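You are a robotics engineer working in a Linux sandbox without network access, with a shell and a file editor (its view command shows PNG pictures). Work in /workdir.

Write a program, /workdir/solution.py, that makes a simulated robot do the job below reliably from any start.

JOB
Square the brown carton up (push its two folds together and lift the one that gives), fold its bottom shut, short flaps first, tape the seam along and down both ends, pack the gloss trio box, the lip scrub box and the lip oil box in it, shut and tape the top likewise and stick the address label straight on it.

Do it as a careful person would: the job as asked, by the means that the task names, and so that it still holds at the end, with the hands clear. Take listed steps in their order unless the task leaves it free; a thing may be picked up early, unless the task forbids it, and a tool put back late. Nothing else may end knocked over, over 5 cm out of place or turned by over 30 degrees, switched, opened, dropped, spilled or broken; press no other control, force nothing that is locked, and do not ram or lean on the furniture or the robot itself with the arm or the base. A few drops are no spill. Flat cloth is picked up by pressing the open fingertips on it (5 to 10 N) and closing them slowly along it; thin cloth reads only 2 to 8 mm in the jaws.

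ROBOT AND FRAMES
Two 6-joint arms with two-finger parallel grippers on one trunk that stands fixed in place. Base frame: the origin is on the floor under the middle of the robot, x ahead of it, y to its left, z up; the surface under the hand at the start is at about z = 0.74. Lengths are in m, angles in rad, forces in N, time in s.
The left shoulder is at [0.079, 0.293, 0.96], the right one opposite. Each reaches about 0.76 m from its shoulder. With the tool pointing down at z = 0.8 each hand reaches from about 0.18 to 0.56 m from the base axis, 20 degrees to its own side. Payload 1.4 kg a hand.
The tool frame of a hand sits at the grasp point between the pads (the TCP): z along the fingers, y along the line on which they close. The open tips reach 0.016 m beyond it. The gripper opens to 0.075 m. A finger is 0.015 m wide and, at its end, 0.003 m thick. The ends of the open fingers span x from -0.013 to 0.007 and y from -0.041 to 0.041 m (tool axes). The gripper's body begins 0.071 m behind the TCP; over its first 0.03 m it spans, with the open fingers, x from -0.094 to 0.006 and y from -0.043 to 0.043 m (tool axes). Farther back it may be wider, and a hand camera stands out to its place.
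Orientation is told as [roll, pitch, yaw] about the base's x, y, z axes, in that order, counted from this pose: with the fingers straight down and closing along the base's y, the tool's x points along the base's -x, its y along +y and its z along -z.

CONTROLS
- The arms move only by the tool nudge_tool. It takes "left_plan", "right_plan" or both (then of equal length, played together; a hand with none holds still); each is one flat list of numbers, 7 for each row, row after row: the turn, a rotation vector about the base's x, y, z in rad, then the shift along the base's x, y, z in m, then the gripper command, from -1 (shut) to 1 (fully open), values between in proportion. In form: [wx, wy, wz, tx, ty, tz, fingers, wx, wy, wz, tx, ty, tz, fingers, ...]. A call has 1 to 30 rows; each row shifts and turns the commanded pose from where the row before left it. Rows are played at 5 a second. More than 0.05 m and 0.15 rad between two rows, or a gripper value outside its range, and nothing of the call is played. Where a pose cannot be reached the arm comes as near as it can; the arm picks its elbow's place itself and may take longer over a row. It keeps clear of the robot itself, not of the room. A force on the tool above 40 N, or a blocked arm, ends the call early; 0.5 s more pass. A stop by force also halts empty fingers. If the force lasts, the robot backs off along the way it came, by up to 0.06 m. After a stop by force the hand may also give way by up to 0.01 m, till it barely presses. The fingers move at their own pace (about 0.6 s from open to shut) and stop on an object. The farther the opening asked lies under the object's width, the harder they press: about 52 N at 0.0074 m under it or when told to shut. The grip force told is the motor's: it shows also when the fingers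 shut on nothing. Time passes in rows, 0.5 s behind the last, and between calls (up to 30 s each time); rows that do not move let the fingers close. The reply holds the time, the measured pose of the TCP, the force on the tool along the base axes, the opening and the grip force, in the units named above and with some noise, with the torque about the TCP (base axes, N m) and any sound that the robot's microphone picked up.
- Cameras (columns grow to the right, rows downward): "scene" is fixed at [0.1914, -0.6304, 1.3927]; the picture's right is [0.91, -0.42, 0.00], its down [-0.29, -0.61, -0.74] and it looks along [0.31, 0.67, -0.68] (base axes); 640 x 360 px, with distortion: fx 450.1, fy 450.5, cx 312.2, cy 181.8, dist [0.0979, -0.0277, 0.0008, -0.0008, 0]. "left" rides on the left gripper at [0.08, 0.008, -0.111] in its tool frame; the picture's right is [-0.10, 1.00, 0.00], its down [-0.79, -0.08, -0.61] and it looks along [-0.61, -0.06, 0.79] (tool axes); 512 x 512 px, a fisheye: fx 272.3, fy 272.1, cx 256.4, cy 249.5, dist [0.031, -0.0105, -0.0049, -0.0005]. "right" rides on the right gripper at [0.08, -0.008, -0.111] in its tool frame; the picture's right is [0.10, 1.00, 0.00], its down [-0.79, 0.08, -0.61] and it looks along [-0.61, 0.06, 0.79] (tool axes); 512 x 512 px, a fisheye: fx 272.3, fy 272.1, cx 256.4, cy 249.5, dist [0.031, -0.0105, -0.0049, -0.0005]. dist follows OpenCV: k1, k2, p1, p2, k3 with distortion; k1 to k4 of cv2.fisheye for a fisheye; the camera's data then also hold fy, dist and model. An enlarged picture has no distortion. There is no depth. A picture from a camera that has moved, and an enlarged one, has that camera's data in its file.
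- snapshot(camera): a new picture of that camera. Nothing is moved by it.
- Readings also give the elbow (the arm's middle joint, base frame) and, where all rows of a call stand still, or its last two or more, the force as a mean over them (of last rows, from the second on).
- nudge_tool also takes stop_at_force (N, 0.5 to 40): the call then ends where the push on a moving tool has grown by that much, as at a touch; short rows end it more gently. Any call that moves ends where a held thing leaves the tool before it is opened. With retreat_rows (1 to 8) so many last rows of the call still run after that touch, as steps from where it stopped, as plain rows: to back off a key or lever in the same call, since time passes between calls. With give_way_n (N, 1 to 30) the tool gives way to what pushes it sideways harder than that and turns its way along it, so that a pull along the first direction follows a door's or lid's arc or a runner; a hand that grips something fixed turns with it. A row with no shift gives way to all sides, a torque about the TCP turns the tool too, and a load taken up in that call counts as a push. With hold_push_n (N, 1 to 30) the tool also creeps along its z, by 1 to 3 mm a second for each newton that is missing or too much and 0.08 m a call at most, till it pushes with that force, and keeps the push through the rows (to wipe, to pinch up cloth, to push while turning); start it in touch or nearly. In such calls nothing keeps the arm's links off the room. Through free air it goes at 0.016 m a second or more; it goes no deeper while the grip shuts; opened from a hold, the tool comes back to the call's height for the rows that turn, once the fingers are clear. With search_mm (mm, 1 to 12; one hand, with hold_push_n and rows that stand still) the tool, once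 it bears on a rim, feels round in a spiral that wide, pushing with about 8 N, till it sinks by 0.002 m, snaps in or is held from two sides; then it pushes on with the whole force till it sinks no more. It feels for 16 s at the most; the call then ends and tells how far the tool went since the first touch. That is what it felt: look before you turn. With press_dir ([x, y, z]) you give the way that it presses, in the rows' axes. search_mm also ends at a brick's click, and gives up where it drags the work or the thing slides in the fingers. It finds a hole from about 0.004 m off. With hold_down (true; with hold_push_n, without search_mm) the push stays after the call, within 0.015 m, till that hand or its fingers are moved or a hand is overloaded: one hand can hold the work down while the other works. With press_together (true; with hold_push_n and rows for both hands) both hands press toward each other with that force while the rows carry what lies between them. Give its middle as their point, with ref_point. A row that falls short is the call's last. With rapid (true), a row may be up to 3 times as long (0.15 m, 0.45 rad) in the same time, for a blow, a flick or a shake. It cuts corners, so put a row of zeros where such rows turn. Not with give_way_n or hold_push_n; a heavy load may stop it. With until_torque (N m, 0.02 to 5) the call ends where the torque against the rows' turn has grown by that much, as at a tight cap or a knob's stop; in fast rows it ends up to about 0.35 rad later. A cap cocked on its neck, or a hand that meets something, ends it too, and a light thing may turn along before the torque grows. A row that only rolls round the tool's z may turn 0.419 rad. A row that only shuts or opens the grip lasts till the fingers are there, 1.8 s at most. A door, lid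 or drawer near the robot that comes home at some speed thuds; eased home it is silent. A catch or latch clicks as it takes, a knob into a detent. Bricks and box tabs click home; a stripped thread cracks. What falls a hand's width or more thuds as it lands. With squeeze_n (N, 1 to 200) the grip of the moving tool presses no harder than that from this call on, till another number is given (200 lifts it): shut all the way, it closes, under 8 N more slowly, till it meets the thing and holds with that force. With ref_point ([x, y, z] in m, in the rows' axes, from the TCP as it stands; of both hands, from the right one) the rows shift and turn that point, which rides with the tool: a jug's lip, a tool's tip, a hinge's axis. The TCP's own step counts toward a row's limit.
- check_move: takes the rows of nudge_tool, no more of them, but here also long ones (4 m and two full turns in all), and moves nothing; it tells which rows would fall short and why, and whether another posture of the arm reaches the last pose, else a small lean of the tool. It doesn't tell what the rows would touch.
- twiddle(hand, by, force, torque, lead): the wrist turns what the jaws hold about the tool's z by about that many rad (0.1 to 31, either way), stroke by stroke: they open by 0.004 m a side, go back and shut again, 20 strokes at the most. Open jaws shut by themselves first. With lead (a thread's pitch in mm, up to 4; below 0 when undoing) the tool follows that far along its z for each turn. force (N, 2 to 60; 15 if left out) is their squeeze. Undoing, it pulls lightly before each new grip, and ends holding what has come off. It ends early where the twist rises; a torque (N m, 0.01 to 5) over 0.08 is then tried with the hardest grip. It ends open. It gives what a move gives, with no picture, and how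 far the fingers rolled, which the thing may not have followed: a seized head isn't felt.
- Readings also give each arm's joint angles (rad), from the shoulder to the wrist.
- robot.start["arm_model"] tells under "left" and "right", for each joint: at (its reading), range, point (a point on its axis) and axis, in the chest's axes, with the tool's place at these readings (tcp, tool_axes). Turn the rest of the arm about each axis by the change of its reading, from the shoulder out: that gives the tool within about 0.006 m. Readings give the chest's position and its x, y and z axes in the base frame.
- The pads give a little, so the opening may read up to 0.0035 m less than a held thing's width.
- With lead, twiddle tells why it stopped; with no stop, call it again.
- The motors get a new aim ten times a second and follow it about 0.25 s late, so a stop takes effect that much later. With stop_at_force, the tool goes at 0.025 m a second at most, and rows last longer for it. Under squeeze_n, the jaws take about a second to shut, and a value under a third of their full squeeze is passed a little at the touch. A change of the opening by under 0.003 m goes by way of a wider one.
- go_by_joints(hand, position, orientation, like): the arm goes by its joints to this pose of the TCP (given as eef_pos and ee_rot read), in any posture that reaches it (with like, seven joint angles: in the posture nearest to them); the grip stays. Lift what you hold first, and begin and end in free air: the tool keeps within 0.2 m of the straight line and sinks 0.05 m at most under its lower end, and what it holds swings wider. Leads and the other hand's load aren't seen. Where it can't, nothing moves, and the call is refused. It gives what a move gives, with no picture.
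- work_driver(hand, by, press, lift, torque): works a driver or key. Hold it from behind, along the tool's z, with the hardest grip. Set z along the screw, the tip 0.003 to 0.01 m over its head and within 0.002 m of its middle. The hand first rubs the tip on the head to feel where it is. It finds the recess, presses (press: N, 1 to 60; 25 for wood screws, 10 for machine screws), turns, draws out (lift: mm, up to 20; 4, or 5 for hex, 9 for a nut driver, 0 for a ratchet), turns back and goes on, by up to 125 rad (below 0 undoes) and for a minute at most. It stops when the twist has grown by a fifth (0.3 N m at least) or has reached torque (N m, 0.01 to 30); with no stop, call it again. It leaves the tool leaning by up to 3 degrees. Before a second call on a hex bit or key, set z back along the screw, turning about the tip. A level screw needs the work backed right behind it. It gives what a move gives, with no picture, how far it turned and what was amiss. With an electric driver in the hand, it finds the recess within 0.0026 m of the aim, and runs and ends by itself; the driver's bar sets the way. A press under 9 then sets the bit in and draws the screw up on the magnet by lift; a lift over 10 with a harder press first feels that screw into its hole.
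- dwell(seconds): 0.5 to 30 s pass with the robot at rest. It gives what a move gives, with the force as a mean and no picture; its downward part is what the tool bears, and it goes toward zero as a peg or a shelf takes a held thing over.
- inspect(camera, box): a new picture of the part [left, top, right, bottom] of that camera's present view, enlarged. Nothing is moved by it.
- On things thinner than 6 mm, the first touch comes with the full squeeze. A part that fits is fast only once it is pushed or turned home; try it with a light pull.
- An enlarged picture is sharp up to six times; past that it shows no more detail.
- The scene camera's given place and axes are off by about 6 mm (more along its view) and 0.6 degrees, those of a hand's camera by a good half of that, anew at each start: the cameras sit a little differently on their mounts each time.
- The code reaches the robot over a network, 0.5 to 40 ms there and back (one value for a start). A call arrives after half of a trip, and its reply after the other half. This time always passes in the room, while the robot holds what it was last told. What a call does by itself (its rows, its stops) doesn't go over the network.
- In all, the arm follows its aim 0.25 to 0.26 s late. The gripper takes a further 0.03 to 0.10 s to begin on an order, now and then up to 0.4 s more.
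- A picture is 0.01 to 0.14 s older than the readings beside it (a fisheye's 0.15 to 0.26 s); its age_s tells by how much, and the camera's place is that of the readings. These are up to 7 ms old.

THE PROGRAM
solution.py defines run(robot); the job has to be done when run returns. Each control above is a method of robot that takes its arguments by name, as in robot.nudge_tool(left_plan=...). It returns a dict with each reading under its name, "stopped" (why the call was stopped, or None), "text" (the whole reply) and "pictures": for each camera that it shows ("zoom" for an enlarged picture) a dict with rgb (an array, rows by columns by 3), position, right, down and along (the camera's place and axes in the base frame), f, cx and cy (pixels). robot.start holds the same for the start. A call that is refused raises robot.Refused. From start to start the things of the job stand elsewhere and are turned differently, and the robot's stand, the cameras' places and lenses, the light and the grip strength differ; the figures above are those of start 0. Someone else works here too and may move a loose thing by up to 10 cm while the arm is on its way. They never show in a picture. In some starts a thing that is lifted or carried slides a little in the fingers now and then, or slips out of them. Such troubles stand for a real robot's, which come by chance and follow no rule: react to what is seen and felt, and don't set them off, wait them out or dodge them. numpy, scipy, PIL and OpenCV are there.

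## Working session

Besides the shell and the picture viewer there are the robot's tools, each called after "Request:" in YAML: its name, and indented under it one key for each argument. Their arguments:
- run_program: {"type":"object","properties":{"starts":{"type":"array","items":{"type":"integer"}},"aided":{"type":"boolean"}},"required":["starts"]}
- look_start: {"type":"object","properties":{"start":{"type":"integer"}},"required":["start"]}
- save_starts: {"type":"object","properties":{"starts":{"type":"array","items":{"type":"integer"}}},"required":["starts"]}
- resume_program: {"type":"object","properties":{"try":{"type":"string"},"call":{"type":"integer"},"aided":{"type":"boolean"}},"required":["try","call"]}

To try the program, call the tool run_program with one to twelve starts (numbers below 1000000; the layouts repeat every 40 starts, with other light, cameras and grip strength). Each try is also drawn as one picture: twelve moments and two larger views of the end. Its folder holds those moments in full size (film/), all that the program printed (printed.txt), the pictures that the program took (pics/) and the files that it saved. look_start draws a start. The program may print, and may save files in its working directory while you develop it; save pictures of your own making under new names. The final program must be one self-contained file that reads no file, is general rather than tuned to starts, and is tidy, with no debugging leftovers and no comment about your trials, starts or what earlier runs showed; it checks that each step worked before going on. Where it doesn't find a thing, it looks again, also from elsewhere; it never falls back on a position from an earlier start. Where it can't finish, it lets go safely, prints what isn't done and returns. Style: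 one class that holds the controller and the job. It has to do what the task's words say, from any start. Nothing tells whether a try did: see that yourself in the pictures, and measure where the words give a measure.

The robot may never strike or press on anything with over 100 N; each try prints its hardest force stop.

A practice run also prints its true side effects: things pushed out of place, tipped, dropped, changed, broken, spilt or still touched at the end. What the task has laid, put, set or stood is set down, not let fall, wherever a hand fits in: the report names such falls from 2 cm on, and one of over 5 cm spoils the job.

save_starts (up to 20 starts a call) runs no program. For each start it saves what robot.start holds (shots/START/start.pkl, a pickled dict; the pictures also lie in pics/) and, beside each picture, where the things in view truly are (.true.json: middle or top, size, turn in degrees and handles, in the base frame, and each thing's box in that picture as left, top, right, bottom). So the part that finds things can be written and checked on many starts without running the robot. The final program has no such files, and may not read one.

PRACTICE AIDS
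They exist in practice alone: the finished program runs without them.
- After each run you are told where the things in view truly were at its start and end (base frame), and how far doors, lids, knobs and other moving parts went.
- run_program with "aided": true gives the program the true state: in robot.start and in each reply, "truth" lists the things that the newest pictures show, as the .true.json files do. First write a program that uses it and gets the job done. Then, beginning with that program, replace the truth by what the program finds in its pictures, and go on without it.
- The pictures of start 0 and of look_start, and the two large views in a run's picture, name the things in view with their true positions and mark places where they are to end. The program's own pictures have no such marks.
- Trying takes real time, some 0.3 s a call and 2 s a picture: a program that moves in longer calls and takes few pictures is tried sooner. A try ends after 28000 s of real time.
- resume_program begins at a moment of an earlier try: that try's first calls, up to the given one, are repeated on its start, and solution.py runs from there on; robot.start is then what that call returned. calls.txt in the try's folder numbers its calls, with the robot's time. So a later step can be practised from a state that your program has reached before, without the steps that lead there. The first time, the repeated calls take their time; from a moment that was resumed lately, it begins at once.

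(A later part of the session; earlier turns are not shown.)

```bash
cd /workdir; cat src/c_move.py
```

```text
class Packer:
    """The controller and the job."""

    def __init__(self, robot):
        self.robot, self.reading = robot, robot.start
        self.rng = np.random.default_rng(0)
        self.error = {h: np.zeros(18) for h in HANDS}
        self.arm = dict(ARMS)
        self.wood = {h: np.zeros(3) for h in HANDS}
        self.bias = {h: np.zeros(6) for h in HANDS}
        self.held = {h: None for h in HANDS}
        self.sent, self.target, self.mount = {}, {}, {}
        for h in HANDS:
            self.take_over(h, opening(self.reading[h + '_grip_width']))
        self.room = {'table': Box(vec(.6, 0, TABLE - .1), np.eye(3), vec(1, 2, .1)),
                     'trunk': Box(vec(-.025, 0, .86), np.eye(3), vec(.197, .425, .025)),
                     'mast': Box(vec(-.1, 0, 1.3), np.eye(3), vec(.08, .08, .5))}
        self.table_top = self.carton = self.gun_home = self.zone = None
        self.spots, self.heard = {}, ''

    # ------------------------------------------------------------ moving

    def read_pose(self, h):
        R = Rotation.from_euler('xyz', self.reading[h + '_ee_rot']).as_matrix() * vec(-1, 1, -1)
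        return np.array(self.reading[h + '_eef_pos']), R

    def joints(self, h):
        return inverse(ARMS[h], *self.read_pose(h))[0] + self.error[h][:6]

    def pose(self, h):
        return Way(*forward(self.arm[h], self.joints(h))[:2])

    def wanted(self, h):
        return Way(*forward(self.arm[h], self.target[h].q)[:2])

    def lag(self, h, at=TIP):
        """How far the tool's point `at` has still to go to where it is wanted."""
        wanted, pose = self.wanted(h), self.pose(h)
        return wanted.p + wanted.R @ at - pose.p - pose.R @ at

    def width(self, h):
        return self.reading[h + '_grip_width']

    def take_over(self, h, grip):
        """Goes on from where the arm stands."""
        self.sent[h] = self.read_pose(h)
        self.target[h] = Target(self.joints(h), np.zeros(6), np.zeros(6), grip)
        self.bias[h] = np.zeros(6)

    def wait(self, seconds):
        self.reading = self.robot.dwell(seconds=seconds)

    def command_for(self, h, target):
        """The pose to send so that the soft joints come to rest at the target and exert its wrench."""
        wrench, held = target.wrench, self.held[h]
        if held:
            wrench = wrench + held.weight * np.r_[EZ, np.cross(forward(self.arm[h], target.q)[1] @ held.balls[:, :3].mean(0), EZ)]
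        q = (target.q - self.error[h][:6] + self.bias[h] + FRICTION * target.side
             + jacobian(self.arm[h], target.q).T @ wrench / STIFFNESS)
        return forward(ARMS[h], np.clip(q, LIMITS[:, 0] + .005, LIMITS[:, 1] - .005))[:2]

    def trim(self, h, free=(), at=TIP):
        """Makes up for what the joints trail by, but not for a trail of the point `at` along the directions `free`."""
        target = self.target[h]
        error = target.q - self.joints(h)
        if len(free):
            J = jacobian(self.arm[h], target.q)
            N = np.array(free) @ (J[:3] + np.cross(J[3:].T, self.wanted(h).R @ at).T)
            error = error - (N / STIFFNESS).T @ np.linalg.solve((N / STIFFNESS) @ N.T, N @ error)
        most = vec(4, 4, 4, 12, 12, 12) * DEG
        self.bias[h] = np.clip(self.bias[h] + .7 * error, -most, most)
        self.target[h] = target._replace(side=np.clip(target.side + error / (.4 * DEG), -1, 1))

    @staticmethod
    def next_target(before, q, wrench, grip):
        return Target(q, np.clip(before.side + (q - before.q) / (.15 * DEG), -1, 1), wrench, grip)

    def play(self, targets):
        """Sends a list of joint targets, one for each moving hand in each row."""
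        rows, sent = [], {h: self.sent[h] for h in targets[0]}
        for target in targets:
            step = {}
            for h in sent:
                p, R = self.command_for(h, target[h])
                step[h] = np.r_[turn_of(R @ sent[h][1].T), p - sent[h][0]]
            n = int(max(max(length(x[:3]) / .149, length(x[3:]) / .0495) for x in step.values())) + 1
            for _ in range(n):
                sent = {h: (sent[h][0] + x[3:] / n, turn(x[:3] / n) @ sent[h][1]) for h, x in step.items()}
                rows.append(({h: [*map(float, x / n), float(target[h].grip)] for h, x in step.items()}, sent, target))
        for i in range(0, len(rows), 30):
            part = rows[i:i + 30]
            self.reading = self.robot.nudge_tool(**{h + '_plan': [x for row in part for x in row[0][h]] for h in sent})
            self.sent.update(part[-1][1])
            self.target.update(part[-1][2])
            self.heard += ''.join(re.findall('heard: .*', self.reading['text']))
            if self.reading['stopped'] or 'out of reach' in self.reading['text']:
                for h in sent:
                    self.take_over(h, self.target[h].grip)
                raise Trouble(f"a move was stopped ({self.reading['stopped'] or 'out of reach'})")

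    def move(self, paths, speed=.1, spin=.6, rest=1):
        """Moves the hands together along straight lines through their waypoints."""
        paths = {h: path if isinstance(path, list) else [path] for h, path in paths.items()}
        now, targets, count = {h: self.target[h] for h in paths}, [], max(map(len, paths.values()))
        for i in range(count):
            stretches, rows = {}, 1
            for h, path in paths.items():
                way, (p0, R0) = path[min(i, len(path) - 1)], forward(self.arm[h], now[h].q)[:2]
                p, R = p0 if way.p is None else way.p, R0 if way.R is None else way.R
                force = np.zeros(3) if way.force is None else way.force
                start, rotation = p0 + R0 @ way.at, turn_of(R @ R0.T)
                shift, change = p + R @ way.at - start, np.r_[force, np.cross(R @ way.at, force)] - now[h].wrench
                stretches[h] = way, start, shift, R0, rotation, now[h], change
                rows = max(rows, 5 * length(shift) / speed, 5 * length(rotation) / spin, length(change[:3]) / 4)
            for t in pace(rows, i == count - 1):
                for h, (way, start, shift, R0, rotation, first, change) in stretches.items():
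                    R = turn(rotation * t) @ R0
                    q, margin = inverse(self.arm[h], start + shift * t - R @ way.at, R)
                    if margin < -4 * DEG:
                        raise Trouble(f'the {h} arm cannot reach a place on its way')
                    grip = first.grip if way.grip is None else way.grip
                    now[h] = self.next_target(now[h], q, first.wrench + change * t, grip)
                targets.append(dict(now))
        self.play(targets + targets[-1:] * rest)

    def jaws(self, h, grip):
        self.play([{h: self.target[h]._replace(grip=grip)}] * 5)

    def balls(self, h, q=None, grip=None):
        target = self.target[h]
        return arm_balls(self.arm[h], target.q if q is None else q, target.grip if grip is None else grip,
                         self.held[h] and self.held[h].balls)

    def clearance(self, h, q, grip=None, ignore=(), touching=False, extra=()):
        """Least distance of the arm in the postures q from the room and the other arm."""
        centres, radii = self.balls(h, q, grip)
        if touching:
            radii[FINGER_ENDS] = -1
        joints, t = forward(self.arm[h], q)[2], np.linspace(0, 1, 5)[:, None]
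        boxes = [box for name, box in self.room.items() if not name.startswith(ignore)] + list(extra)
        gaps = [(box_gap(box, centres) - radii).min(-1) for box in boxes]
        gaps.append(ball_gap((centres[..., :-11, :], radii[:-11]), (joints[..., 1:2, :] * (1 - t) + joints[..., 2:3, :] * t, t[:, 0] * 0 + .052)))
        if 'arm' not in ignore:
            gaps.append(ball_gap((centres, radii), self.balls(OTHER[h])) - .01)
        return np.min(gaps, 0)

    def postures(self, h, paths):
        return inverse(self.arm[h], np.array([[way.p for way in path] for path in paths]),
                       np.array([[way.R for way in path] for path in paths]))

    def rate(self, h, paths, ignore=(), room=.015, extra=()):
        """For each path: 1 where it keeps well off the joints' limits and the room, below 0 where it does not."""
        q, margin = self.postures(h, paths)
        score = np.minimum(margin.min(1) / (20 * DEG), 1)
        score[np.abs(np.diff(q, axis=1)).max((1, 2), initial=0) > 2.2] = -1
        some = score > 0
        if some.any():
            gap = self.clearance(h, q[some], paths[0][0].grip, ignore, True, extra).min(1)
            score[some] = np.minimum(score[some], gap / room)
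        return score

    def choose(self, h, options, path_of, ignore=(), room=.015, extra=()):
        """The option whose path rates best, earlier ones being preferred."""
        score = self.rate(h, [path_of(option) for option in options], ignore, room, extra)
        best = np.argmax(score - np.linspace(0, .3, len(options)))
        if score[best] < -.3:
            raise Trouble(f'the {h} hand finds no room for its work')
        return options[best]

    def rate_pair(self, options, path_of, ignore=(), room=.015):
        """The best rating of two paths that the hands follow together, and each hand's option for it."""
        kept, scores, balls = [], [], []
        for h in HANDS:
            paths = [path_of(h, option) for option in options[h]]
            score = self.rate(h, paths, ignore + ('arm',), room) - np.linspace(0, .3, len(paths))
            best = np.argsort(-score)[:30]
            kept.append([options[h][i] for i in best])
            scores.append(score[best])
            balls.append(self.balls(h, self.postures(h, [paths[i] for i in best])[0], paths[0][0].grip))
        gaps = np.array([ball_gap((centres, balls[0][1]), balls[1]).min(-1) for centres in balls[0][0]])
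        worst = np.minimum(np.minimum.outer(*scores), gaps / .025)
        i, j = np.unravel_index(np.argmax(worst + .1 * np.add.outer(*scores)), worst.shape)
        return worst[i, j], {'left': kept[0][i], 'right': kept[1][j]}

    def choose_pair(self, options, path_of, ignore=(), room=.015):
        score, chosen = self.rate_pair(options, path_of, ignore, room)
        if score < -.4:
            raise Trouble('the two hands find no room for their work')
        return chosen

    def route(self, h, goal, grip):
        """The postures by which the arm gets to the goal and keeps off everything."""
        start, t = self.target[h].q, np.linspace(0, 1, 16)[:, None]
        ends = self.clearance(h, np.array([start, goal]), grip)

        def cost(*via):
            legs = list(zip((start, *via), (*via, goal)))
            q = np.concatenate([a + (b - a) * t for a, b in legs])
            p = forward(self.arm[h], q)[0]
            need = np.minimum(ends[0] + .3 * length(p - p[0]), ends[1] + .3 * length(p - p[-1])) - .003
            lack = (np.minimum(need, .03) - self.clearance(h, q, grip)).max()
            return max(lack, 0), sum(np.abs(b - a).max() for a, b in legs)

        best, best_via = cost(), []
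        for i in range(600):
            if best[0] == 0 and (i == 0 or i > 50):
                break
            if len(best_via) and i % 2:
                around, spread = best_via, .3
            else:
                shares = vec(.5) if i % 4 else vec(.1, .9)
                around, spread = start + (goal - start) * shares[:, None] + vec(0, -.15, -.1, 0, 0, 0), 1
            via = around + spread * vec(.3, .35, .35, .35, .3, .15) * self.rng.normal(size=around.shape)
            via = np.clip(via, LIMITS[:, 0] + .1, LIMITS[:, 1] - .1)
            tried = cost(*via)
            if tried < best:
                best, best_via = tried, via
        if best[0] > .015:
            raise Trouble(f'the {h} arm finds no free way')
        return [*best_via, goal]

    def go(self, h, way, spin=.9):
        """Takes the hand through free air to the waypoint."""
        goal, margin = inverse(self.arm[h], way.p, way.R)
        if margin < -2 * DEG:
            raise Trouble(f'the {h} arm cannot reach its place')
        now, targets = self.target[h], []
        grip = now.grip if way.grip is None else way.grip
        self.bias[h] = np.zeros(6)
        for q in self.route(h, goal, max(grip, now.grip)):
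            q0 = now.q
            rows = max(5 * (np.abs(q - q0) * vec(1, 1, 1, .8, .8, .7)).max() / spin,
                       length(forward(self.arm[h], q)[0] - forward(self.arm[h], q0)[0]) / (.06 * spin), 1)
            for t in pace(rows, q is goal):
                now = self.next_target(now, q0 + (q - q0) * t, np.zeros(6), grip)
                targets.append({h: now})
        self.play(targets + targets[-1:])
```

```bash
cd /workdir; cat src/d_see.py src/z_dev.py
```

```text
    # ------------------------------------------------------------ looking

    def view_of(self, h):
        picture, (p, R) = self.reading['pictures'][h], self.read_pose(h)
        axes = np.c_[picture['right'], picture['down'], picture['along']]
        self.mount[h] = Camera((picture['position'] - p) @ R, R.T @ axes,
                               [picture[k] for k in ('f', 'fy', 'cx', 'cy')] + list(picture['dist']))
        view = View(h, inverse(ARMS[h], p, R)[0], self.mount[h], np.log(picture['rgb'].astype(np.float32) + 8))
        camera, blind = self.camera(view), blind_spots(view.mount, opening(self.width(h)), view.image.shape[:2])
        centres, radii = self.balls(OTHER[h])
        sizes = 1.2 * camera.lens[0] * (radii + .012) / length(centres - camera.p)
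        for pixel, size in zip(project(camera, centres), sizes):
            cv2.circle(blind, pixel.astype(int), int(size), 1, -1)
        view.image[blind > 0] = np.nan
        return view

    def snap(self, h):
        self.reading = {**self.reading, **self.robot.snapshot(camera=h)}
        return self.view_of(h)

    def camera(self, view):
        return camera_of(view, self.error[view.hand])

    def perch(self, h, azimuth, pitch, z=1.01):
        """A waypoint high over the near part of the table; the azimuth counts outward."""
        out = heading(azimuth if h == 'left' else -azimuth)
        return Way(at_height(ARMS[h].root + out * .26, z), frame_zx(mix(-EZ, out, pitch), -out), 1)

    def rest(self, h):
        self.go(h, self.perch(h, -5 if h == 'left' else 25, 15))

    def glance(self, h, azimuth, pitch):
        self.go(h, self.perch(h, azimuth, pitch))
        return self.snap(h)

    def view_ways(self, h, centre, leans, distances):
        """Waypoints within easy reach from which the camera looks at the centre."""
        draws = self.rng.uniform((0, 0, leans[0], distances[0]), (360, 360, leans[1], distances[1]), (2500, 4))
        ways = [gaze_at(centre, mix(-EZ, heading(a), lean), distance, heading(b)) for a, b, lean, distance in draws]
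        score = self.rate(h, [[way] for way in ways], room=.045)
        ways = [way for way, x in zip(ways, score) if x > min(.7, score.max() - .1)]
        if score.max() < .3:
            raise Trouble(f'the {h} camera cannot be brought near enough')
        return ways, np.array([inverse(self.arm[h], way.p, way.R)[0] for way in ways])

    def look(self, h, points, leans=(0, 60), ignore=()):
        """A picture in which as many of the points as may be are in clear sight."""
        centre = points.mean(0)
        ways, q = self.view_ways(h, centre, leans, length(points - centre).max() + vec(.13, .33))
        blind = cv2.dilate(blind_spots(self.mount[h], 1, (512, 512)), np.ones((25, 25)))
        cameras = [carried(self.mount[h], way.p, way.R) for way in ways]
        pixels = np.array([project(camera, points) for camera in cameras])
        columns, rows = np.moveaxis(np.clip(pixels, 10, 501).astype(int), -1, 0)
        lost = (blind[rows, columns] > 0) | (np.abs(pixels - 256) > 246).any(-1)
        solids = [box for name, box in self.room.items() if not name.startswith(('table', *ignore))]
        lost |= np.array([hidden(camera.p, points, solids) for camera in cameras])
        rays = np.array([camera.p - centre for camera in cameras])
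        cost = lost.mean(1) + .12 * np.abs(q - self.target[h].q).max(1) + .7 * length(rays) - .3 * unit(rays)[:, 2]
        self.go(h, ways[cost.argmin()])
        return self.snap(h)

    def tints_at(self, view, points, solids=()):
        camera = self.camera(view)
        found = tints(colours(cv2.blur(view.image, (3, 3)), project(camera, points))) - self.wood[view.hand]
        found[hidden(camera.p, points, solids)] = np.nan
        return found

    def chart(self, views, colour, points):
        """How like the colour each point is, from -.5 to .5; 0 where it is not seen."""
        total, weights = 0, 1e-4
        for view in views:
            like = likeness(self.tints_at(view, points, [self.room['trunk']]), colour) - .5
            weight = np.isfinite(like) * unit(self.camera(view).p - points)[..., 2] ** 4
            total, weights = total + np.nan_to_num(like) * weight, weights + weight
        return (total / weights).astype(np.float32)

    def seek(self, name, views, guess, within, turns=None):
        """Where the thing's colours are best seen round the guess, and how well."""
        thing = THINGS[name]
        cell = .0035 + .015 * min(thing.half[:2])
        points = square_grid(int((within + thing.half.max()) / cell), cell) + guess.c
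        allowed = length(points - guess.c) < within
        charts = [self.chart(views, mark.colour, points + EZ * mark.middle[2]) for mark in thing.marks]
        if name == 'table':
            charts = [np.maximum(charts[0], -.1)]
        else:
            allowed &= self.on_table(points, 0)
        yaws = yaw_of(guess.R[:, 0]) + vec(*(thing.turns if turns is None else turns))
        score, index, yaw = best_match(charts, cell, thing.marks, yaws, allowed)
        return Box(points.reshape(-1, 3)[index], yawed(yaw), thing.half), score

    def fit(self, views, names, model, spreads, reach, wobble=WOBBLE):
        images = [(view.image, cut_out(view.image, self.wood[view.hand], names)) for view in views]
        return fit_edges(images, [self.camera(view) for view in views], model, spreads, reach, self.rng, wobble)

    def fit_thing(self, name, box, views, spread=.008, reach=24, wobble=WOBBLE):
        """The thing's box, shifted and turned so that its edges lie on those in the pictures, and the fit."""
        def box_at(x):
            return Box(box.c + vec(x[0], x[1], 0), yawed(x[2]) @ box.R, box.half)

        def model(x, eye):
            edges, solids = THINGS[name].shape((eye - box.c) @ box.R)
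            c, R, _ = box_at(x)
            return placed(edges, c, R), [moved(solid, c, R) for solid in solids]

        fit = self.fit(views, THINGS[name].colours, model, vec(1, 1, .7 / box.half[0] / DEG) * spread, reach, wobble)
        return box_at(fit.x), fit

    def gauge(self, h, centre, count):
        """Pictures of the centre from postures that differ as much as they can."""
        ways, q = self.view_ways(h, centre, (0, 52), (.25, .4))
        J = np.array([np.c_[jacobian(self.arm[h], x), np.eye(6)[:, :2] * .5] for x in q]) * vec(10, 10, 10, 3, 3, 3)[:, None]
        known, chosen, views = np.eye(8), [], []
        for _ in range(count):
            gains = known + np.swapaxes(J, 1, 2) @ J
            chosen.append(np.argmax(np.linalg.slogdet(gains)[1] - 9 * np.isin(range(len(q)), chosen)))
            known = gains[chosen[-1]]
        for i in sorted(chosen, key=lambda i: q[i, 5]):
            self.go(h, ways[i])
            views.append(self.snap(h))
        self.rest(h)
        return views

    def calibrate(self, views, anew):
        """Finds the errors of the arms and their cameras from pictures of the flat carton."""
        start, sights = self.room['flat carton'], []
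        for view in views:
            box = self.seek('flat carton', [view], start, .1, range(-16, 17, 4))[0] if anew else start
            fit = self.fit_thing('flat carton', box, [view], 1e-6, 40 if anew else 20, WOBBLE * (12 if anew else 2.5))[1]
            if np.nanmean(fit.support) > .2 and np.isfinite(fit.support).mean() > .45:
                doubt = np.linalg.inv(fit.information[3:, 3:] + np.eye(6) * 1e3) + np.diag(WOBBLE * .7) ** 2
                camera = carried(fit.cameras[0], -box.c @ box.R, box.R.T)
                sights.append((view, camera, np.linalg.cholesky(np.linalg.inv(doubt))))
        if min(sum(sight[0].hand == h for sight in sights) for h in HANDS) < 5:
            raise Trouble('the flat carton is not seen well enough to gauge the arms')

        def unpack(x):
            box = Box(start.c + vec(x[0], x[1], 0) * .1, yawed(x[2] * 20) @ start.R, start.half)
            return box, dict(zip(HANDS, x[3:].reshape(2, -1) * ERROR_SPREADS))

        def misses(x):
            (box, error), rows = unpack(x), []
            for view, camera, weights in sights:
                seen, due = carried(camera, box.c, box.R), camera_of(view, error[view.hand])
                rows.append(np.r_[(due.p - seen.p) @ seen.R, turn_of(seen.R.T @ due.R)] @ weights)
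            return np.array(rows)

        x = np.zeros(3 + 2 * len(ERROR_SPREADS))
        J = np.stack([(misses(step) - misses(x)) * 100 for step in np.eye(len(x)) * .01], -1)
        for _ in range(15):
            miss = misses(x)
            trust = 1 / (1 + (length(miss) / max(5, 1.5 * np.median(length(miss)))) ** 2)
            weighted = (J * trust[:, None, None]).reshape(-1, len(x))
            x -= np.linalg.solve(weighted.T @ weighted + np.eye(len(x)), weighted.T @ (miss * trust[:, None]).ravel() + x)
        self.room['flat carton'], self.error = unpack(x)
        for h in HANDS:
            self.arm[h] = arm_of(h, self.error[h])
            self.take_over(h, 1)
        return length(miss)

    def on_table(self, points, margin):
        table = self.table_top
        return (np.abs((points - table.c) @ table.R)[..., :2] < table.half[:2] - margin).all(-1)

    def chart_room(self, views):
        """Finds the table, with the walls and the clutter beside it, and the leaflet."""
        self.table_top = c, R, half = self.seek('table', views, block((.55, -.15, TABLE), (0, 0, 0)), .3)[0]
        self.room['side wall'] = moved(block((.3, half[1] + .2, 0), (1, .2, 1)), c, R)
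        self.room['rear wall'] = moved(block((half[0] + .2, 0, 0), (.2, 1, 1)), c, R)
        self.room['clutter'] = moved(block((0, -half[1] - .3, 0), (.4, .24, .12)), c, R)
        c, R, _ = self.seek('leaflet', views, Box(c + R[:, 0] * .14, R @ yawed(-90), half), .16)[0]
        self.room['leaflet'] = moved(block((0, .02, .16), (.23, .025, .17)), c, R @ turn(-34 * DEG * EX))

    def gauge_wood(self, views):
        """The tint of the table's wood in each camera: it is brighter than most of what lies before the robot."""
        for h in HANDS:
            found = np.vstack([self.tints_at(view, square_grid(30, .01) * (.7, 1.2, 0) + (.45, -.12, TABLE)).reshape(-1, 3)
                               for view in views if view.hand == h])
            found = found[np.isfinite(found[:, 0])]
            low, high = np.percentile(found[:, 0], (55, 90))
            self.wood[h] = self.wood[h] + np.median(found[(found[:, 0] > low) & (found[:, 0] < high)], 0)

    def overview(self, glances):
        self.rest('right')
        views = []
        for h in HANDS:
            views += [self.glance(h, *aim) for aim in glances[h]]
            self.rest(h)
        return views

    def find(self, name, views):
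        """Seeks a thing all over the table, in further pictures if need be."""
        R = self.room[name].R if name in self.room else self.table_top.R @ yawed(-90)
        guess = Box(self.table_top.c + EZ * THINGS[name].half[2], R, THINGS[name].half)
        for glances in (None, FURTHER_GLANCES):
            views += self.overview(glances) if glances else []
            box, score = self.seek(name, views, guess, .7)
            if score > (.2 if name == 'label feeder' else .3):
                self.room[name] = box
                return
        raise Trouble(f'the {name} is not found')

    def recognize(self, name, views):
        """Takes the thing's place from pictures that show it from near by; tells whether it was where it was thought."""
        before = self.room[name]
        box, score = self.seek(name, views, before, .13)
        box, fit = self.fit_thing(name, box, views)
        if score < .25 or np.nanmean(fit.support) < .15:
            return None
        self.room[name] = box
        return apart(before, box)

    def locate(self, name, *hands):
        """Looks at a thing from near by, again if it has been moved, and all over the table if it is gone."""
        for _ in range(4):
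            moved_by = self.recognize(name, [self.look(h, corners(self.room[name]), ignore=[name]) for h in hands])
            if moved_by is None:
                self.find(name, self.overview(GLANCES))
            elif moved_by < .045:
                return self.room[name]
        raise Trouble(f'the {name} is not seen clearly')

    def set_carton(self, carton):
        self.carton = carton
        self.room.pop('flat carton', None)
        self.room.update(panels(carton))

    def fit_carton(self, guess, views, skew, flaps):
        """The carton that fits the pictures best; skew and flaps are the spreads of these angles."""
        def carton_at(x):
            return settled(Carton(guess.c + vec(x[0], x[1], 0), yawed(x[2]) @ guess.R, guess.skew + x[3],
                                  guess.flaps + vec(x[4:], OPEN)))

        def model(x, eye):
            boxes = panels(carton_at(x)).values()
            return edges_of(boxes, .016), boxes

        fit = self.fit(views, ['card', 'tape'], model, np.r_[.012, .012, 5, skew, np.ones(4) * flaps], 40)
        return carton_at(fit.x), np.nanmean(fit.support)

    def see_carton(self, hands=HANDS, skew=2, flaps=3):
        """Looks at the carton and takes its place and its angles from the pictures."""
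        points = np.vstack([corners(box) for box in panels(self.carton).values()])
        views = [self.look(h, points, (15, 65), ['carton']) for h in hands]
        self.set_carton(self.fit_carton(self.carton, views, skew, flaps)[0])
        return views


# ================================================================ development shim (not in the final program)
import builtins, pickle, sys, os, glob, time, traceback
np.set_printoptions(precision=4, suppress=True, linewidth=200)
LOG = None
def log(*a):
    builtins.print(*a, file=LOG, flush=True)
def I(x): return ','.join(str(int(round(v))) if np.isfinite(v) else 'nan' for v in np.ravel(x))
def plain(x):
    if isinstance(x, tuple) and hasattr(x, '_fields'): return {'__nt': type(x).__name__, 'v': [plain(v) for v in x]}
    if isinstance(x, dict): return {k: plain(v) for k, v in x.items()}
    if isinstance(x, (list, tuple)): return type(x)(plain(v) for v in x)
    return x
def unplain(x):
    if isinstance(x, dict) and '__nt' in x: return globals()[x['__nt']](*[unplain(v) for v in x['v']])
    if isinstance(x, dict): return {k: unplain(v) for k, v in x.items()}
    if isinstance(x, (list, tuple)): return type(x)(unplain(v) for v in x)
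    return x
def caller(n=1):
    f = sys._getframe(2); names = []
    while f and len(names) < n:
        if f.f_code.co_name not in ('play', 'move', 'go', 'snap', 'view_of', 'attempt', '<lambda>', '<listcomp>', 'look', 'glance', 'jaws', 'choose', 'choose_pair'): names.append(f'{f.f_code.co_name}:{f.f_lineno}')
        f = f.f_back
    return '<'.join(names)
def flat_true(T):
    a = []; b = []
    for k, p in (('', (0, 0)), (' left wall', (-.03, 0)), (' back wall', (.16, 0)), (' right wall', (.19, 0)), (' back top flap', (.16, .0905)), (' back bottom flap', (.16, -.0905)), (' front top flap', (0, .0905)), (' front bottom flap', (0, -.0905)), (' left top flap', (-.03, .087)), (' left bottom flap', (-.03, -.087)), (' right top flap', (.19, .087)), (' right bottom flap', (.19, -.087))):
        if 'brown carton' + k in T: a.append(complex(*p)); b.append(complex(*T['brown carton' + k]['centre'][:2]))
    if len(a) < 3: return None
    a = np.array(a); b = np.array(b); r = ((b - b.mean()) * np.conj(a - a.mean())).sum(); r /= abs(r); c = b.mean() - r * (a.mean() - .08)
    return Box(vec(c.real, c.imag, TABLE + .007), yawed(np.angle(r) / DEG), THINGS['flat carton'].half)
SIDES = ('right', 'left', 'front', 'back')
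def tube_true(T, old):
    """the true carton in its own frame (z toward the top); angles that are not listed stay as in old"""
    flaps = old.flaps.copy() if old else np.zeros((2, 4)); skew = old.skew if old else 0
    for e, end in enumerate(('top', 'bottom')):
        for i, side in enumerate(SIDES):
            if f'brown carton {side} {end} flap' in T: flaps[e, i] = T[f'brown carton {side} {end} flap']['now']
    for side, k in (('left', 1), ('right', 1), ('back', -1)):
        if f'brown carton {side} wall' in T: skew = k * (T[f'brown carton {side} wall']['now'] - 90)
    P = panels(Carton(0 * EZ, np.eye(3), skew, flaps)); a = []; b = []
    for i, side in enumerate(SIDES):
        kind = 'short' if i < 2 else 'long'
        for mine, name in ((f'carton wall {i}', f'brown carton {side} wall' if side != 'front' else 'brown carton'), (f'carton upper {kind} flap {i}', f'brown carton {side} top flap'), (f'carton lower {kind} flap {i}', f'brown carton {side} bottom flap')):
            if name in T: a.append(P[mine].c); b.append(T[name]['centre'])
    if len(a) < 4: return None
    a = np.array(a); b = np.array(b); R = Rotation.align_vectors(b - b.mean(0), a - a.mean(0))[0].as_matrix()
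    return Carton(b.mean(0) - R @ a.mean(0), R, skew, flaps)
def like(t, mine):
    """the true carton, with its axes named as in mine"""
    c, R, skew, flaps = t
    if R[:, 2] @ mine.R[:, 2] < 0: R, skew, flaps = R * vec(1, -1, -1), -skew, flaps[::-1, [0, 1, 3, 2]]
    if R[:, 0] @ mine.R[:, 0] < 0: R, flaps = R * vec(-1, -1, 1), flaps[:, [1, 0, 3, 2]]
    return Carton(c, R, skew, flaps)
class Spy:
    def __init__(s, robot): s.r, s.n, s.truth, s.start, s.Refused = robot, 0, {}, robot.start, robot.Refused; s.take(robot.start)
    def take(s, reply):
        s.fresh = {t['name']: t for t in reply.get('truth') or []}; s.truth.update(s.fresh)
        return reply
    def __getattr__(s, name):
        def call(**k):
            s.n += 1
            return s.take(getattr(s.r, name)(**k))
        return call
class Dev(Packer):
    USE_TRUTH = True
    def __init__(s, robot):
        super().__init__(Spy(robot)); s.pics = 0; s.frame = (0 * EZ, np.eye(3)); s.true_tube = None; s.first = 0; s.last_step = 99; s.seen = {}
    def view_of(s, h):
        v = super().view_of(h); s.pics += 1; name = f'{s.pics:03d}_{h[0]}'; s.seen.update(s.robot.fresh)
        cv2.imwrite(name + '.png', s.reading['pictures'][h]['rgb'][:, :, ::-1])
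        pickle.dump(plain(dict(view=v._replace(image=None), blind=np.packbits(np.isnan(v.image[..., 0])), truth=s.robot.truth, fresh=s.robot.fresh, state=s.state(), where=caller(3))), open(name + '.pkl', 'wb'))
        return v
    def state(s): return {k: v for k, v in s.__dict__.items() if k not in ('robot', 'reading', 'rng', 'seen', 'first', 'last_step')}
    def mine(s, x): return x._replace(c=s.frame[0] + s.frame[1] @ x.c, R=s.frame[1] @ x.R)
    def true_box(s, name, T):
        if name == 'flat carton': b = flat_true(T); return b and s.mine(b)
        t = T.get(name.replace('tape', 'red tape'))
        if name == 'label feeder':
            t = T.get('address label')
            return t and s.mine(Box(vec(*t['centre']) - yawed(t['yaw']) @ LABEL.c, yawed(t['yaw']), THINGS[name].half))
        return t and s.mine(Box(vec(*t['centre']), yawed(t['yaw']), THINGS[name].half))
    def miss(s, name, T):
        t, b = s.true_box(name, T), s.room[name]
        if not t: return '?'
        return f"{I((b.c - t.c)[:2] * 1e3)} {wrap(yaw_of(b.R[:, 0]) - yaw_of(t.R[:, 0]), 90 if 'scrub' in name else 180 if 'box' in name else 360):.1f}"
    def calibrate(s, views, anew):
        miss = super().calibrate(views, anew); t = flat_true(s.robot.truth); b = s.room['flat carton']
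        if t: R = b.R @ t.R.T; s.frame = (b.c - R @ t.c, R); log('cal', len(views), I(miss), 'frame', I((b.c - t.c) * 1e3), round(yaw_of(R[:, 0]), 1))
        return miss
    def seek(s, name, views, guess, within, turns=None):
        r = super().seek(name, views, guess, within, turns); s.score = r[1]; return r
    def fit(s, *a, **k):
        r = super().fit(*a, **k); s.support = np.nanmean(r.support); return r
    def find(s, name, views):
        try: super().find(name, views)
        except Trouble:
            t = s.true_box(name, s.robot.truth); log('NOT FOUND', name)
            if not (t and s.USE_TRUTH): raise
            s.room[name] = t
        log('find', name, round(s.score, 2), s.miss(name, s.robot.truth), 'at', I(s.room[name].c[:2] * 1e3), I(yaw_of(s.room[name].R[:, 0])))
    def recognize(s, name, views):
        r = super().recognize(name, views); T = s.seen; s.seen = {}
        log(f'  #{s.pics} recognize', name, f'{s.score:.2f} {s.support:.2f} moved', r and round(r * 1e3), 'err', s.miss(name, T), 'at', I(s.room[name].c[:2] * 1e3), I(yaw_of(s.room[name].R[:, 0])), caller())
        return r
    def look(s, h, *a, **k):
        if sys._getframe(2).f_code.co_name != 'x' and h == 'left': s.seen = {}
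        return super().look(h, *a, **k)
    def show(s, c): return f"{I(c.c * 1e3)} u{I(c.R[:, 0] * 100)} skew {c.skew:.0f} flaps {I(c.flaps[0])}/{I(c.flaps[1])}"
    def see_carton(s, *a, **k):
        guess = s.carton; s.seen = {}; r = super().see_carton(*a, **k); t = tube_true(s.seen, s.true_tube); c = s.carton
        if t:
            s.true_tube = t; t = like(s.mine(t), c); rot = turn_of(c.R @ t.R.T) / DEG
            log(f'  #{s.pics} carton true', s.show(t), f'| guess off {I((guess.c - t.c) * 1e3)} {I(turn_of(guess.R @ t.R.T) / DEG)} | fit {s.support:.2f} err', I((c.c - t.c) * 1e3), I(rot), f'{c.skew - t.skew:.0f}', I(c.flaps[0] - t.flaps[0]), caller())
            if s.USE_TRUTH and (length(c.c - t.c) > .008 or length(rot) > 4 or abs(c.skew - t.skew) > 4 or np.abs(c.flaps[0] - t.flaps[0]).max() > 10):
                s.set_carton(t._replace(R=turn(-rot * DEG * vec(-1, -1, 0)) @ t.R if length(rot[:2]) < 5 else t.R)); log('     (truth used)')
        else: log(f'  #{s.pics} carton fit', s.show(c), f'{s.support:.2f}', caller())
        return r
    def play(s, targets):
        try: super().play(targets)
        except Trouble:
            log('STOP', caller(2), s.reading['text'][:600]); log({h: [I(t[h].q / DEG) for t in targets[::4]] for h in targets[0]}, {h: I(s.joints(h) / DEG) for h in HANDS}); raise
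        ang = ' '.join(''.join(w[0] for w in k.split()[2:]) + f"={t['now']:.0f}" for k, t in s.robot.fresh.items() if 'now' in t and abs(t['now']) > 3)
        builtins.print(s.robot.n, f"t{s.reading['time_s']:.0f}", caller(2), *[f"{h[0]}:{I(s.pose(h).p * 1e3)} lag{I(s.lag(h) * 1e3)} F{I(s.reading[h + '_force'])} w{s.width(h) * 1e3:.0f} q{I(s.joints(h) / DEG)}" for h in targets[0]], ang, *re.findall('heard: .*', s.reading['text']), file=MOVES, flush=True)
    def roll_on(s, hold, along, over, pitch, *a):
        r = super().roll_on(hold, along, over, pitch, *a); at = s.gun_way(0, 0, 0).at
        builtins.print('     roller aim', I((along * 1e3, over * 1e3, pitch)), 'at', I(vec(*r) * 1e3), 'side', I(s.lag('right', at) @ s.carton.R[:, 1] * 1e3), file=MOVES, flush=True)
        return r
    def steps(s): return super().steps()[s.first:s.last_step + 1]
    def attempt(s, name, step):
        i = [x[0] for x in Packer.steps(s)].index(name)
        pickle.dump(plain(dict(state=s.state(), truth=s.robot.truth)), open(f'step{i}.pkl', 'wb'))
        for f in (LOG, MOVES): builtins.print(f"STEP {i} {name} call {s.robot.n} t{s.reading['time_s']:.0f} real {time.time() - T0:.0f}", file=f, flush=True)
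        def logged():
            try: step()
            except Trouble as t: log('TROUBLE', t, [f'{x.name}:{x.lineno}' for x in traceback.extract_tb(t.__traceback__)[1:]]); raise
        return super().attempt(name, logged)
def run(robot):
    global LOG, MOVES, T0
    LOG = open('log.txt', 'w'); MOVES = open('moves.txt', 'w'); T0 = time.time()
    s = Dev(robot); s.last_step = LAST
    if RESUME:
        d = unplain(pickle.load(open(f'/workdir/runs/{RESUME[0]}/step{RESUME[1]}.pkl', 'rb'))); s.__dict__.update(d['state']); s.first = RESUME[1]; s.robot.truth = {**d['truth'], **s.robot.truth}
    try: s.work()
    except Exception: log(traceback.format_exc()); raise
    finally: log(f"END call {s.robot.n} t{s.reading['time_s']:.0f} real {time.time() - T0:.0f}")
```

```bash
cd /workdir; sed -n 1,330p src/e_job.py
```

```text
    # ------------------------------------------------------------ handling things

    def free_spot(self, wish, needs, margin, ignore=(), avoid=None, reach=1):
        """The place nearest to the wish, within the left arm's reach, where the balls `needs` find room on the table."""
        spots = at_height(wish, TABLE + .03) + square_grid(25, .01).reshape(-1, 3)
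        centres, radii = spots[:, None] + needs[:, :3], needs[:, 3]
        gaps = [(box_gap(box, centres) - radii).min(1) for name, box in self.room.items()
                if not name.startswith(('table', *ignore))]
        gaps += [ball_gap((centres, radii), avoid)] if avoid else []
        lack = np.maximum(-np.min(gaps, 0), 0) + np.maximum(length((spots - ARMS['left'].root)[:, :2]) - reach, 0)
        return spots[np.argmin(length((spots - wish)[:, :2]) + 10 * lack + ~self.on_table(spots, margin))]

    def ease_of(self, h, name, grasps):
        box = self.room[name]
        return self.rate(h, [[on(box, grasp, .07), on(box, grasp)] for grasp in grasps], (name,)).max()

    def pick(self, h, name, grasps):
        """Takes the thing by the best of the grasps and lifts it."""
        for _ in range(4):
            box = self.room[name]
            grasp = self.choose(h, grasps, lambda grasp: [on(box, grasp, .07), on(box, grasp)], (name,))
            self.go(h, on(box, grasp, .07))
            moved_by = self.recognize(name, [self.snap(h)])
            if moved_by is None:
                self.locate(name, h)
            elif moved_by < .025:
                break
        else:
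            raise Trouble(f'the {name} is not where it was seen')
        box = self.room[name]
        self.trim(h)
        self.move({h: on(box, grasp, .035)})
        self.trim(h)
        self.move({h: on(box, grasp)}, .05)
        self.jaws(h, -1)
        if abs(self.width(h) + .002 - 2 * (HANDLE if name == 'tape gun' else box).half[1]) > .007:
            raise Trouble(f'the {name} is not in the jaws')
        self.hold(h, name, grasp)
        del self.room[name]
        self.move({h: on(box, self.held[h].grasp, .06)}, .05)

    def hold(self, h, name, grasp):
        balls = balls_of(name)
        self.held[h] = Load(name, grasp._replace(grip=-1), np.c_[(balls[:, :3] - grasp.p) @ grasp.R, balls[:, 3]],
                            GUN_WEIGHT if name == 'tape gun' else .6)

    def set_down(self, h, goal):
        """Lowers what is held from just over its place till it bears, and opens the jaws a little."""
        name, grasp, _, weight = self.held[h]
        self.trim(h)
        self.move({h: on(goal, grasp, .02)}, .06)
        self.trim(h)
        if self.width(h) < .01:
            raise Trouble(f'the {name} has slipped out of the jaws')
        self.move({h: on(goal, grasp, 0, -EZ * (weight + 2))}, .03, rest=2)
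        self.held[h], self.room[name] = None, goal
        self.target[h] = self.target[h]._replace(wrench=np.zeros(6))
        self.jaws(h, -1)
        self.jaws(h, opening(self.width(h) + (.03 if name == 'tape gun' else .016)))

    def put(self, h, goal):
        self.go(h, on(goal, self.held[h].grasp, .06), .6)
        self.set_down(h, goal)
        self.move({h: shifted(self.wanted(h), EZ * .07)})

    def slide(self, name, goal, holds, force):
        """Presses fingertips on the thing and draws it to the goal."""
        box = self.room[name]
        for h in holds:
            self.go(h, finger_on(h, box, holds[h], .035))
            self.trim(h)
        self.move({h: [finger_on(h, box, holds[h]), finger_on(h, box, holds[h], 0, -EZ * force)] for h in holds}, .04)
        for share in np.linspace(0, 1, int(apart(box, goal) / .05) + 2)[1:]:
            self.move({h: finger_on(h, between(box, goal, share), holds[h], 0, -EZ * force) for h in holds}, .06)
            for h in holds:
                self.trim(h, [EZ])
        self.move({h: [finger_on(h, goal, holds[h]), finger_on(h, goal, holds[h], .04)] for h in holds})
        self.room[name] = goal

    def rake(self, name):
        """Draws a box that lies too far off toward the left arm."""
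        box = self.room[name]
        ways = heading(yaw_of(ARMS['left'].root - box.c) + vec(0, 15, -15, 30, -30, 45, -45, 60, -60)[:, None])
        swept = corners(box) + ways[:, None, None] * np.linspace(.03, .1, 5)[:, None, None]
        gaps = [box_gap(solid, swept).min((1, 2)) for other, solid in self.room.items() if other not in (name, 'table')]
        way = ways[np.argmax(np.minimum(np.min(gaps, 0), .02) - np.arange(len(ways)) * .0008)]
        goal = box._replace(c=box.c + way * .09)
        point = -way @ box.R
        point = point * .55 / np.abs(point / box.half).max() + EZ * box.half[2]
        hold = self.choose('left', holds_at([point]), lambda hold: [
            finger_on('left', box, hold, .035), finger_on('left', box, hold), finger_on('left', goal, hold)], (name,))
        self.slide(name, goal, {'left': hold}, 3.5)

    def park(self, name):
        """Sees to it that a box lies out of the carton's way, where it can be taken from straight above."""
        for _ in range(6):
            box = self.locate(name, 'left')
            in_the_way = (box_gap(box, self.zone[0]) - self.zone[1]).min() < -.005
            if not in_the_way and self.ease_of('left', name, grasps_on(name, UPRIGHT)) > .5:
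                return
            if self.ease_of('left', name, grasps_on(name, LEANING)) < .25:
                self.rake(name)
                continue
            spot = self.free_spot(vec(.3, .3, 0), np.array([[0, 0, 0, .075]]), .06, (name,), self.zone, .43)
            self.pick('left', name, grasps_on(name, LEANING))
            grasp, azimuth = self.held['left'].grasp, yaw_of(spot - ARMS['left'].root)
            goals = [Box(at_height(spot, box.c[2]), yawed(azimuth + yaw + flip), box.half)
                     for yaw in (0, 20, -20, 45, -45, 70, -70) for flip in range(0, 360, 90 if name == BOXES[2] else 180)]
            self.put('left', self.choose('left', goals, lambda goal: [on(goal, grasp, .06), on(goal, grasp, .02)]))
        raise Trouble(f'the {name} cannot be put out of the way')

    # ------------------------------------------------------------ getting ready

    def survey(self):
        """Finds the table and the things on it, and gauges the arms."""
        self.room['unseen'] = block((.6, 0, TABLE), (.45, 1, .1))
        views = self.overview(GLANCES)
        self.gauge_wood(views)
        self.chart_room(views)
        self.find('flat carton', views)
        gauges = [view for h in HANDS for view in self.gauge(h, self.room['flat carton'].c, 8)]
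        self.calibrate(gauges, True)
        views += gauges
        self.calibrate(views, False)
        self.chart_room(views)
        for name in (*BOXES, 'label feeder', 'tape gun'):
            self.find(name, views)
        del self.room['unseen']
        self.gun_home = self.locate('tape gun', 'right')
        self.rest('right')
        self.locate('label feeder', 'left')

    def make_room(self):
        """Chooses the places for the work and takes the boxes out of them."""
        loose, flat, feeder = (*BOXES, 'flat carton'), self.room['flat carton'], self.room['label feeder']
        way_to_label = feeder.c - feeder.R[:, 1] * vec(.1, .15, .2)[:, None], np.zeros(3)
        squaring = np.c_[SQUARING_BALLS[:, :3] @ yawed(ACROSS).T, SQUARING_BALLS[:, 3]]
        self.spots = {'flat': self.free_spot(vec(.41, -.14, 0), squaring, .11, loose),
                      ASLANT: self.free_spot(vec(.42, -.04, 0), np.array([[0, 0, 0, .19]]), .13, loose, way_to_label),
                      ACROSS: self.free_spot(vec(.38, -.02, 0), np.array([[0, 0, 0, .17]]), .095, loose, None, .455)}
        goal = Box(at_height(self.spots['flat'], flat.c[2]), yawed(ACROSS), flat.half)
        sweep = [between(flat, goal, share) for share in (.2, .4, .6, .8)]
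        zone = np.vstack([squaring + np.r_[goal.c, 0], np.r_[self.spots[ASLANT], .19], np.r_[self.spots[ACROSS], .17],
                          np.r_[self.spots[ASLANT] + heading(ASLANT + 90) * .15, .09]]
                         + [np.c_[box.c + FLAT_BALLS[:, :3] @ box.R.T, FLAT_BALLS[:, 3]] for box in sweep])
        self.zone = zone[:, :3], zone[:, 3]
        for name in sorted(BOXES, key=lambda name: length(self.room[name].c - ARMS['left'].root)):
            self.park(name)

    def lay_flat(self):
        """Slides the flat carton to its place, with a fold toward each hand."""
        for _ in range(4):
            flat = self.locate('flat carton', *HANDS)
            goal = Box(at_height(self.spots['flat'], flat.c[2]), yawed(ACROSS), flat.half)
            if apart(flat, goal) < .035:
                return
            options = {h: holds_at([vec(k * x, y, .002) for x in (.16, .11, .06, -.06) for y in (0, -.09, .09)])
                       for h, k in zip(HANDS, (-1, 1))}
            places = [between(flat, goal, share) for share in (0, .5, 1)]
            holds = self.choose_pair(options, lambda h, hold: [finger_on(h, flat, hold, .035)]
                                     + [finger_on(h, box, hold) for box in places], ('flat carton',))
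            self.slide('flat carton', goal, holds, 5)
        raise Trouble('the flat carton does not come to its place')

    # ------------------------------------------------------------ the carton

    def square(self):
        """Pushes the folds together, lifts the right one and holds the tube over-folded till it has set square."""
        if self.carton is None:
            self.lay_flat()
            self.set_carton(lying(self.room['flat carton'], -88))
        u, _, w = self.carton.R.T
        start = self.carton.skew + 90
        base = at_height(self.carton.c + u * .08 * sin(self.carton.skew), TABLE) - w * .01
        level = {h: 0 for h in HANDS}

        def left(lean, out=0, lift=0, force=None):
            p = base - u * (.113 + out) + EZ * (lift + level['left'])
            return tip(p, turn(-w * lean * DEG) @ frame_zx(-EZ, -w), -1, force)

        def right(angle, lean, out=0, lift=0, force=None):
            p = base + u * (.114 + out) + mix(u, EZ, angle) * .16 + EZ * (lift + level['right'] - .003)
            return tip(p, turn(w * lean * DEG) @ frame_zx(-EZ, u), -1, force)

        left_lean, right_lean = np.interp(start, (22, 93), (25, 42)), np.interp(start, (0, 75), (20, 0))
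        flat = start < 8
        start = 0 if flat else start
        self.go('left', left(left_lean, .015, .04))
        self.go('right', right(start, right_lean, .018, .04))
        for h in HANDS:
            self.trim(h)
        self.move({'left': left(left_lean, .011, 0, -EZ * 2.5), 'right': right(start, right_lean, .015, 0, -EZ * 2.5 * flat)}, .04, rest=2)
        for h in HANDS if flat else ():
            level[h] = -self.lag(h)[2] + (.0005 if h == 'right' else 0)
        for push, angle, left_lean, right_lean in ((0, 0, 25, 20), (15, 0, 25, 20), (15, 22, 25, 15), (22, 22, 25, 15),
                                                   (9, 45, 30, 10), (6, 75, 35, 0), (5, 93, 42, 0)):
            if angle >= min(start, 93):
                force = push * unit(u * .22 + mix(u, EZ, angle) * .16)
                self.move({'left': left(left_lean, 0 if push else .011, 0, force - EZ * 3),
                           'right': right(angle, right_lean, 0 if push else .015, 0 if push else .002, -force)}, .08, .4)
        force = 9 * mix(u, EZ, 70)
        self.move({'left': left(42, 0, 0, force - EZ * 3), 'right': right(97, 0, 0, 0, -force)}, .08)
        self.move({'left': [left(42, .077, .07), left(30, .12, .19)]})
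        self.move({'right': [right(angle, 0, 0, 0, -7 * mix(u, EZ, steep)) for angle, steep in ((118, 75), (135, 80))]}, .06)
        self.wait(7)
        self.move({'right': [right(118, 0, 0, 0, -2 * mix(u, EZ, 75)), right(100, 0, .005), right(80, 0, .015),
                             right(80, 0, .03, .045)]}, .08)
        self.set_carton(lying(Box(base + w * .01 + u * .08, np.c_[u, w, EZ], None), 0))
        self.see_carton(skew=10)
        if abs(self.carton.skew) > 7:
            raise Trouble('the carton does not stay square')

    def roll_path(self, axis, half, after, h, grasp):
        """One hand's waypoints for a quarter turn of the carton about the axis, which runs from left to right."""
        before, (lean, flip, pitch) = self.carton, grasp
        swing = wrap(yaw_of(after.R @ (axis @ before.R)) - yaw_of(axis))

        def way(angle, out=0, lift=0, push=0):
            across = heading(yaw_of(axis) + swing * angle / 90)
            inward, ahead = across if h == 'left' else -across, mix(np.cross(EZ, across), -EZ, pitch + angle)
            height = (before.c[2] - TABLE) * cos(angle) + (after.c[2] - TABLE) * sin(angle)
            middle = at_height(before.c + (after.c - before.c) * angle / 90, TABLE + height + lift)
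            return tip(middle - inward * (half + .002 + out), frame_zx(mix(inward, ahead, lean), -ahead * flip), .2, push * inward)

        return ([way(0, .04, .02), way(0, .012), way(0), way(0, push=6)] + [way(angle, 0, .015, 6) for angle in range(0, 91, 15)]
                + [way(90, 0, -.003, 6), way(90), way(90, .035)])

    def roll(self, axis, half, yaws):
        """Takes the carton between both hands and tips it forward by a quarter turn; its axis ends at one of the yaws."""
        grasps, plans = list(product((40, 47, 33, 54), (1, -1), (25, 15, 35, 5, 45, 55))), []
        for yaw, spot in product(yaws, (self.spots[ACROSS], self.spots[ASLANT])):
            R = yawed(yaw - yaw_of(axis)) @ turn(-axis * np.pi / 2) @ self.carton.R
            after = settled(self.carton._replace(c=spot, R=R))
            path = partial(self.roll_path, axis, half, after)
            plans.append((*self.rate_pair({h: grasps for h in HANDS}, path, ('carton',)), path, after))
            if plans[-1][0] > .45:
                break
        score, grasps, path, after = max(plans, key=lambda plan: plan[0])
        if score < -.4:
            raise Trouble('the hands find no way to turn the carton')
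        paths = {h: path(h, grasps[h]) for h in HANDS}
        for h in HANDS:
            self.go(h, paths[h][0])
        for first, last, speed in ((1, 2, .1), (2, 4, .04), (4, 11, .1), (11, 12, .04), (12, 14, .06)):
            self.move({h: paths[h][first:last] for h in HANDS}, speed, .5)
        self.set_carton(after)

    def face_up(self):
        """Takes the end of the carton that is now on top as its upper end, and its long axis as pointing to the right."""
        c, R, skew, flaps = self.carton
        if R[2, 2] < 0:
            R, skew, flaps = R * vec(1, -1, -1), -skew, flaps[::-1, [0, 1, 3, 2]]
        if R[:, 0] @ heading(-60) < 0:
            R, flaps = R * vec(-1, -1, 1), flaps[:, [1, 0, 3, 2]]
        self.set_carton(Carton(c, R, skew, flaps))

    def stand_up(self):
        self.roll(self.carton.R[:, 0], .1135, (ACROSS, ACROSS - 10))
        self.face_up()
        self.see_carton()

    def tip_over(self):
        """Gives the carton a quarter turn about the axis through its long walls."""
        axis = self.carton.R[:, 1]
        self.roll(-axis * np.sign(axis[1]), .0835, (-106, -112, -100))
        if abs(self.carton.R[2, 2]) > .5:
            self.face_up()
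        self.see_carton()

    def place_carton(self, yaw):
        """Leads the carton by one of its upright long flaps to the place for that yaw."""
        for _ in range(3):
            start = Box(self.carton.c, self.carton.R, vec(.11, .08, 0))
            goal = Box(at_height(self.spots[yaw], start.c[2]), yawed(yaw), start.half)
            if apart(start, goal) < .025:
                return
            grasps = []
            for lean, side, flip in product((0, -15, 15, -30, 30, -45, 45), (1, -1), (1, -1)):
                flap = mix(EZ, -EY * side, self.carton.flaps[0, 2 + (side < 0)])
                grasps.append(Way(vec(0, .0815 * side, .05) + flap * .062,
                                  frame_zy(mix(-flap, EX, lean), np.cross(flap, EX) * flip), 0))
            grasp = self.choose('left', grasps, lambda grasp: [on(start, grasp, .04), on(start, grasp), on(goal, grasp),
                                                               on(goal, grasp, .04)], ('carton',))
            self.go('left', on(start, grasp, .04))
            self.trim('left')
            self.move({'left': on(start, grasp)}, .06)
            self.jaws('left', -1)
            pinch = grasp._replace(grip=-1)
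            self.move({'left': [on(between(start, goal, share), pinch, .005) for share in (0, .5, 1)]}, .08, .4)
            self.trim('left', [EZ])
            self.move({'left': on(goal, pinch)})
            self.jaws('left', 0)
            self.move({'left': on(goal, grasp, .05)})
            self.set_carton(self.carton._replace(c=goal.c, R=goal.R))
            self.see_carton()
        raise Trouble('the carton does not come to its place')

    def flap_way(self, kind, h, R, angle, out=0, force=None, radius=.06):
        """Shut fingers on the outside of the upper flap on that hand's side; a radius below 0 is on its wall."""
        inward, face = self.flap_axes(kind, h, angle)
        half, height = (.11, .0465) if kind == 'short' else (.08, .05)
        hinge = self.carton.c + EZ * height - inward * half
        return poke(hinge + mix(EZ, inward, angle) * radius - face * (BOARD + out), R, face, force)

    def flap_axes(self, kind, h, angle):
        """The way into the carton from that flap's wall, and the way in which the flap folds at that angle."""
        inward = (self.carton.R[:, 0] if kind == 'short' else -self.carton.R[:, 1]) * (1 if h == 'left' else -1)
        return inward, mix(inward, -EZ, angle)

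    def set_flaps(self, kind, angle):
        flaps = self.carton.flaps.copy()
        flaps[0, slice(0, 2) if kind == 'short' else slice(2, 4)] = angle
        self.set_carton(self.carton._replace(flaps=flaps))

    def fold_pair(self, kind, usual):
        """Folds two flaps down one after the other, while the other hand backs the opposite wall."""
        def push(h, R, *where):
            return self.flap_way(kind, h, R, *where)

        def back(h, R, out=0, force=None):
            return push(h, R, 0, out, force, -.02)

        def path(h, R):
            work, wait = [push(h, R, 0, .025), push(h, R, 0), push(h, R, 90)], [back(h, R, .025)] + [back(h, R, .005)] * 2
            return work + wait if h == 'right' else wait + work

        options = {}
        for h in HANDS:
            inward = self.flap_axes(kind, h, 0)[0]
```

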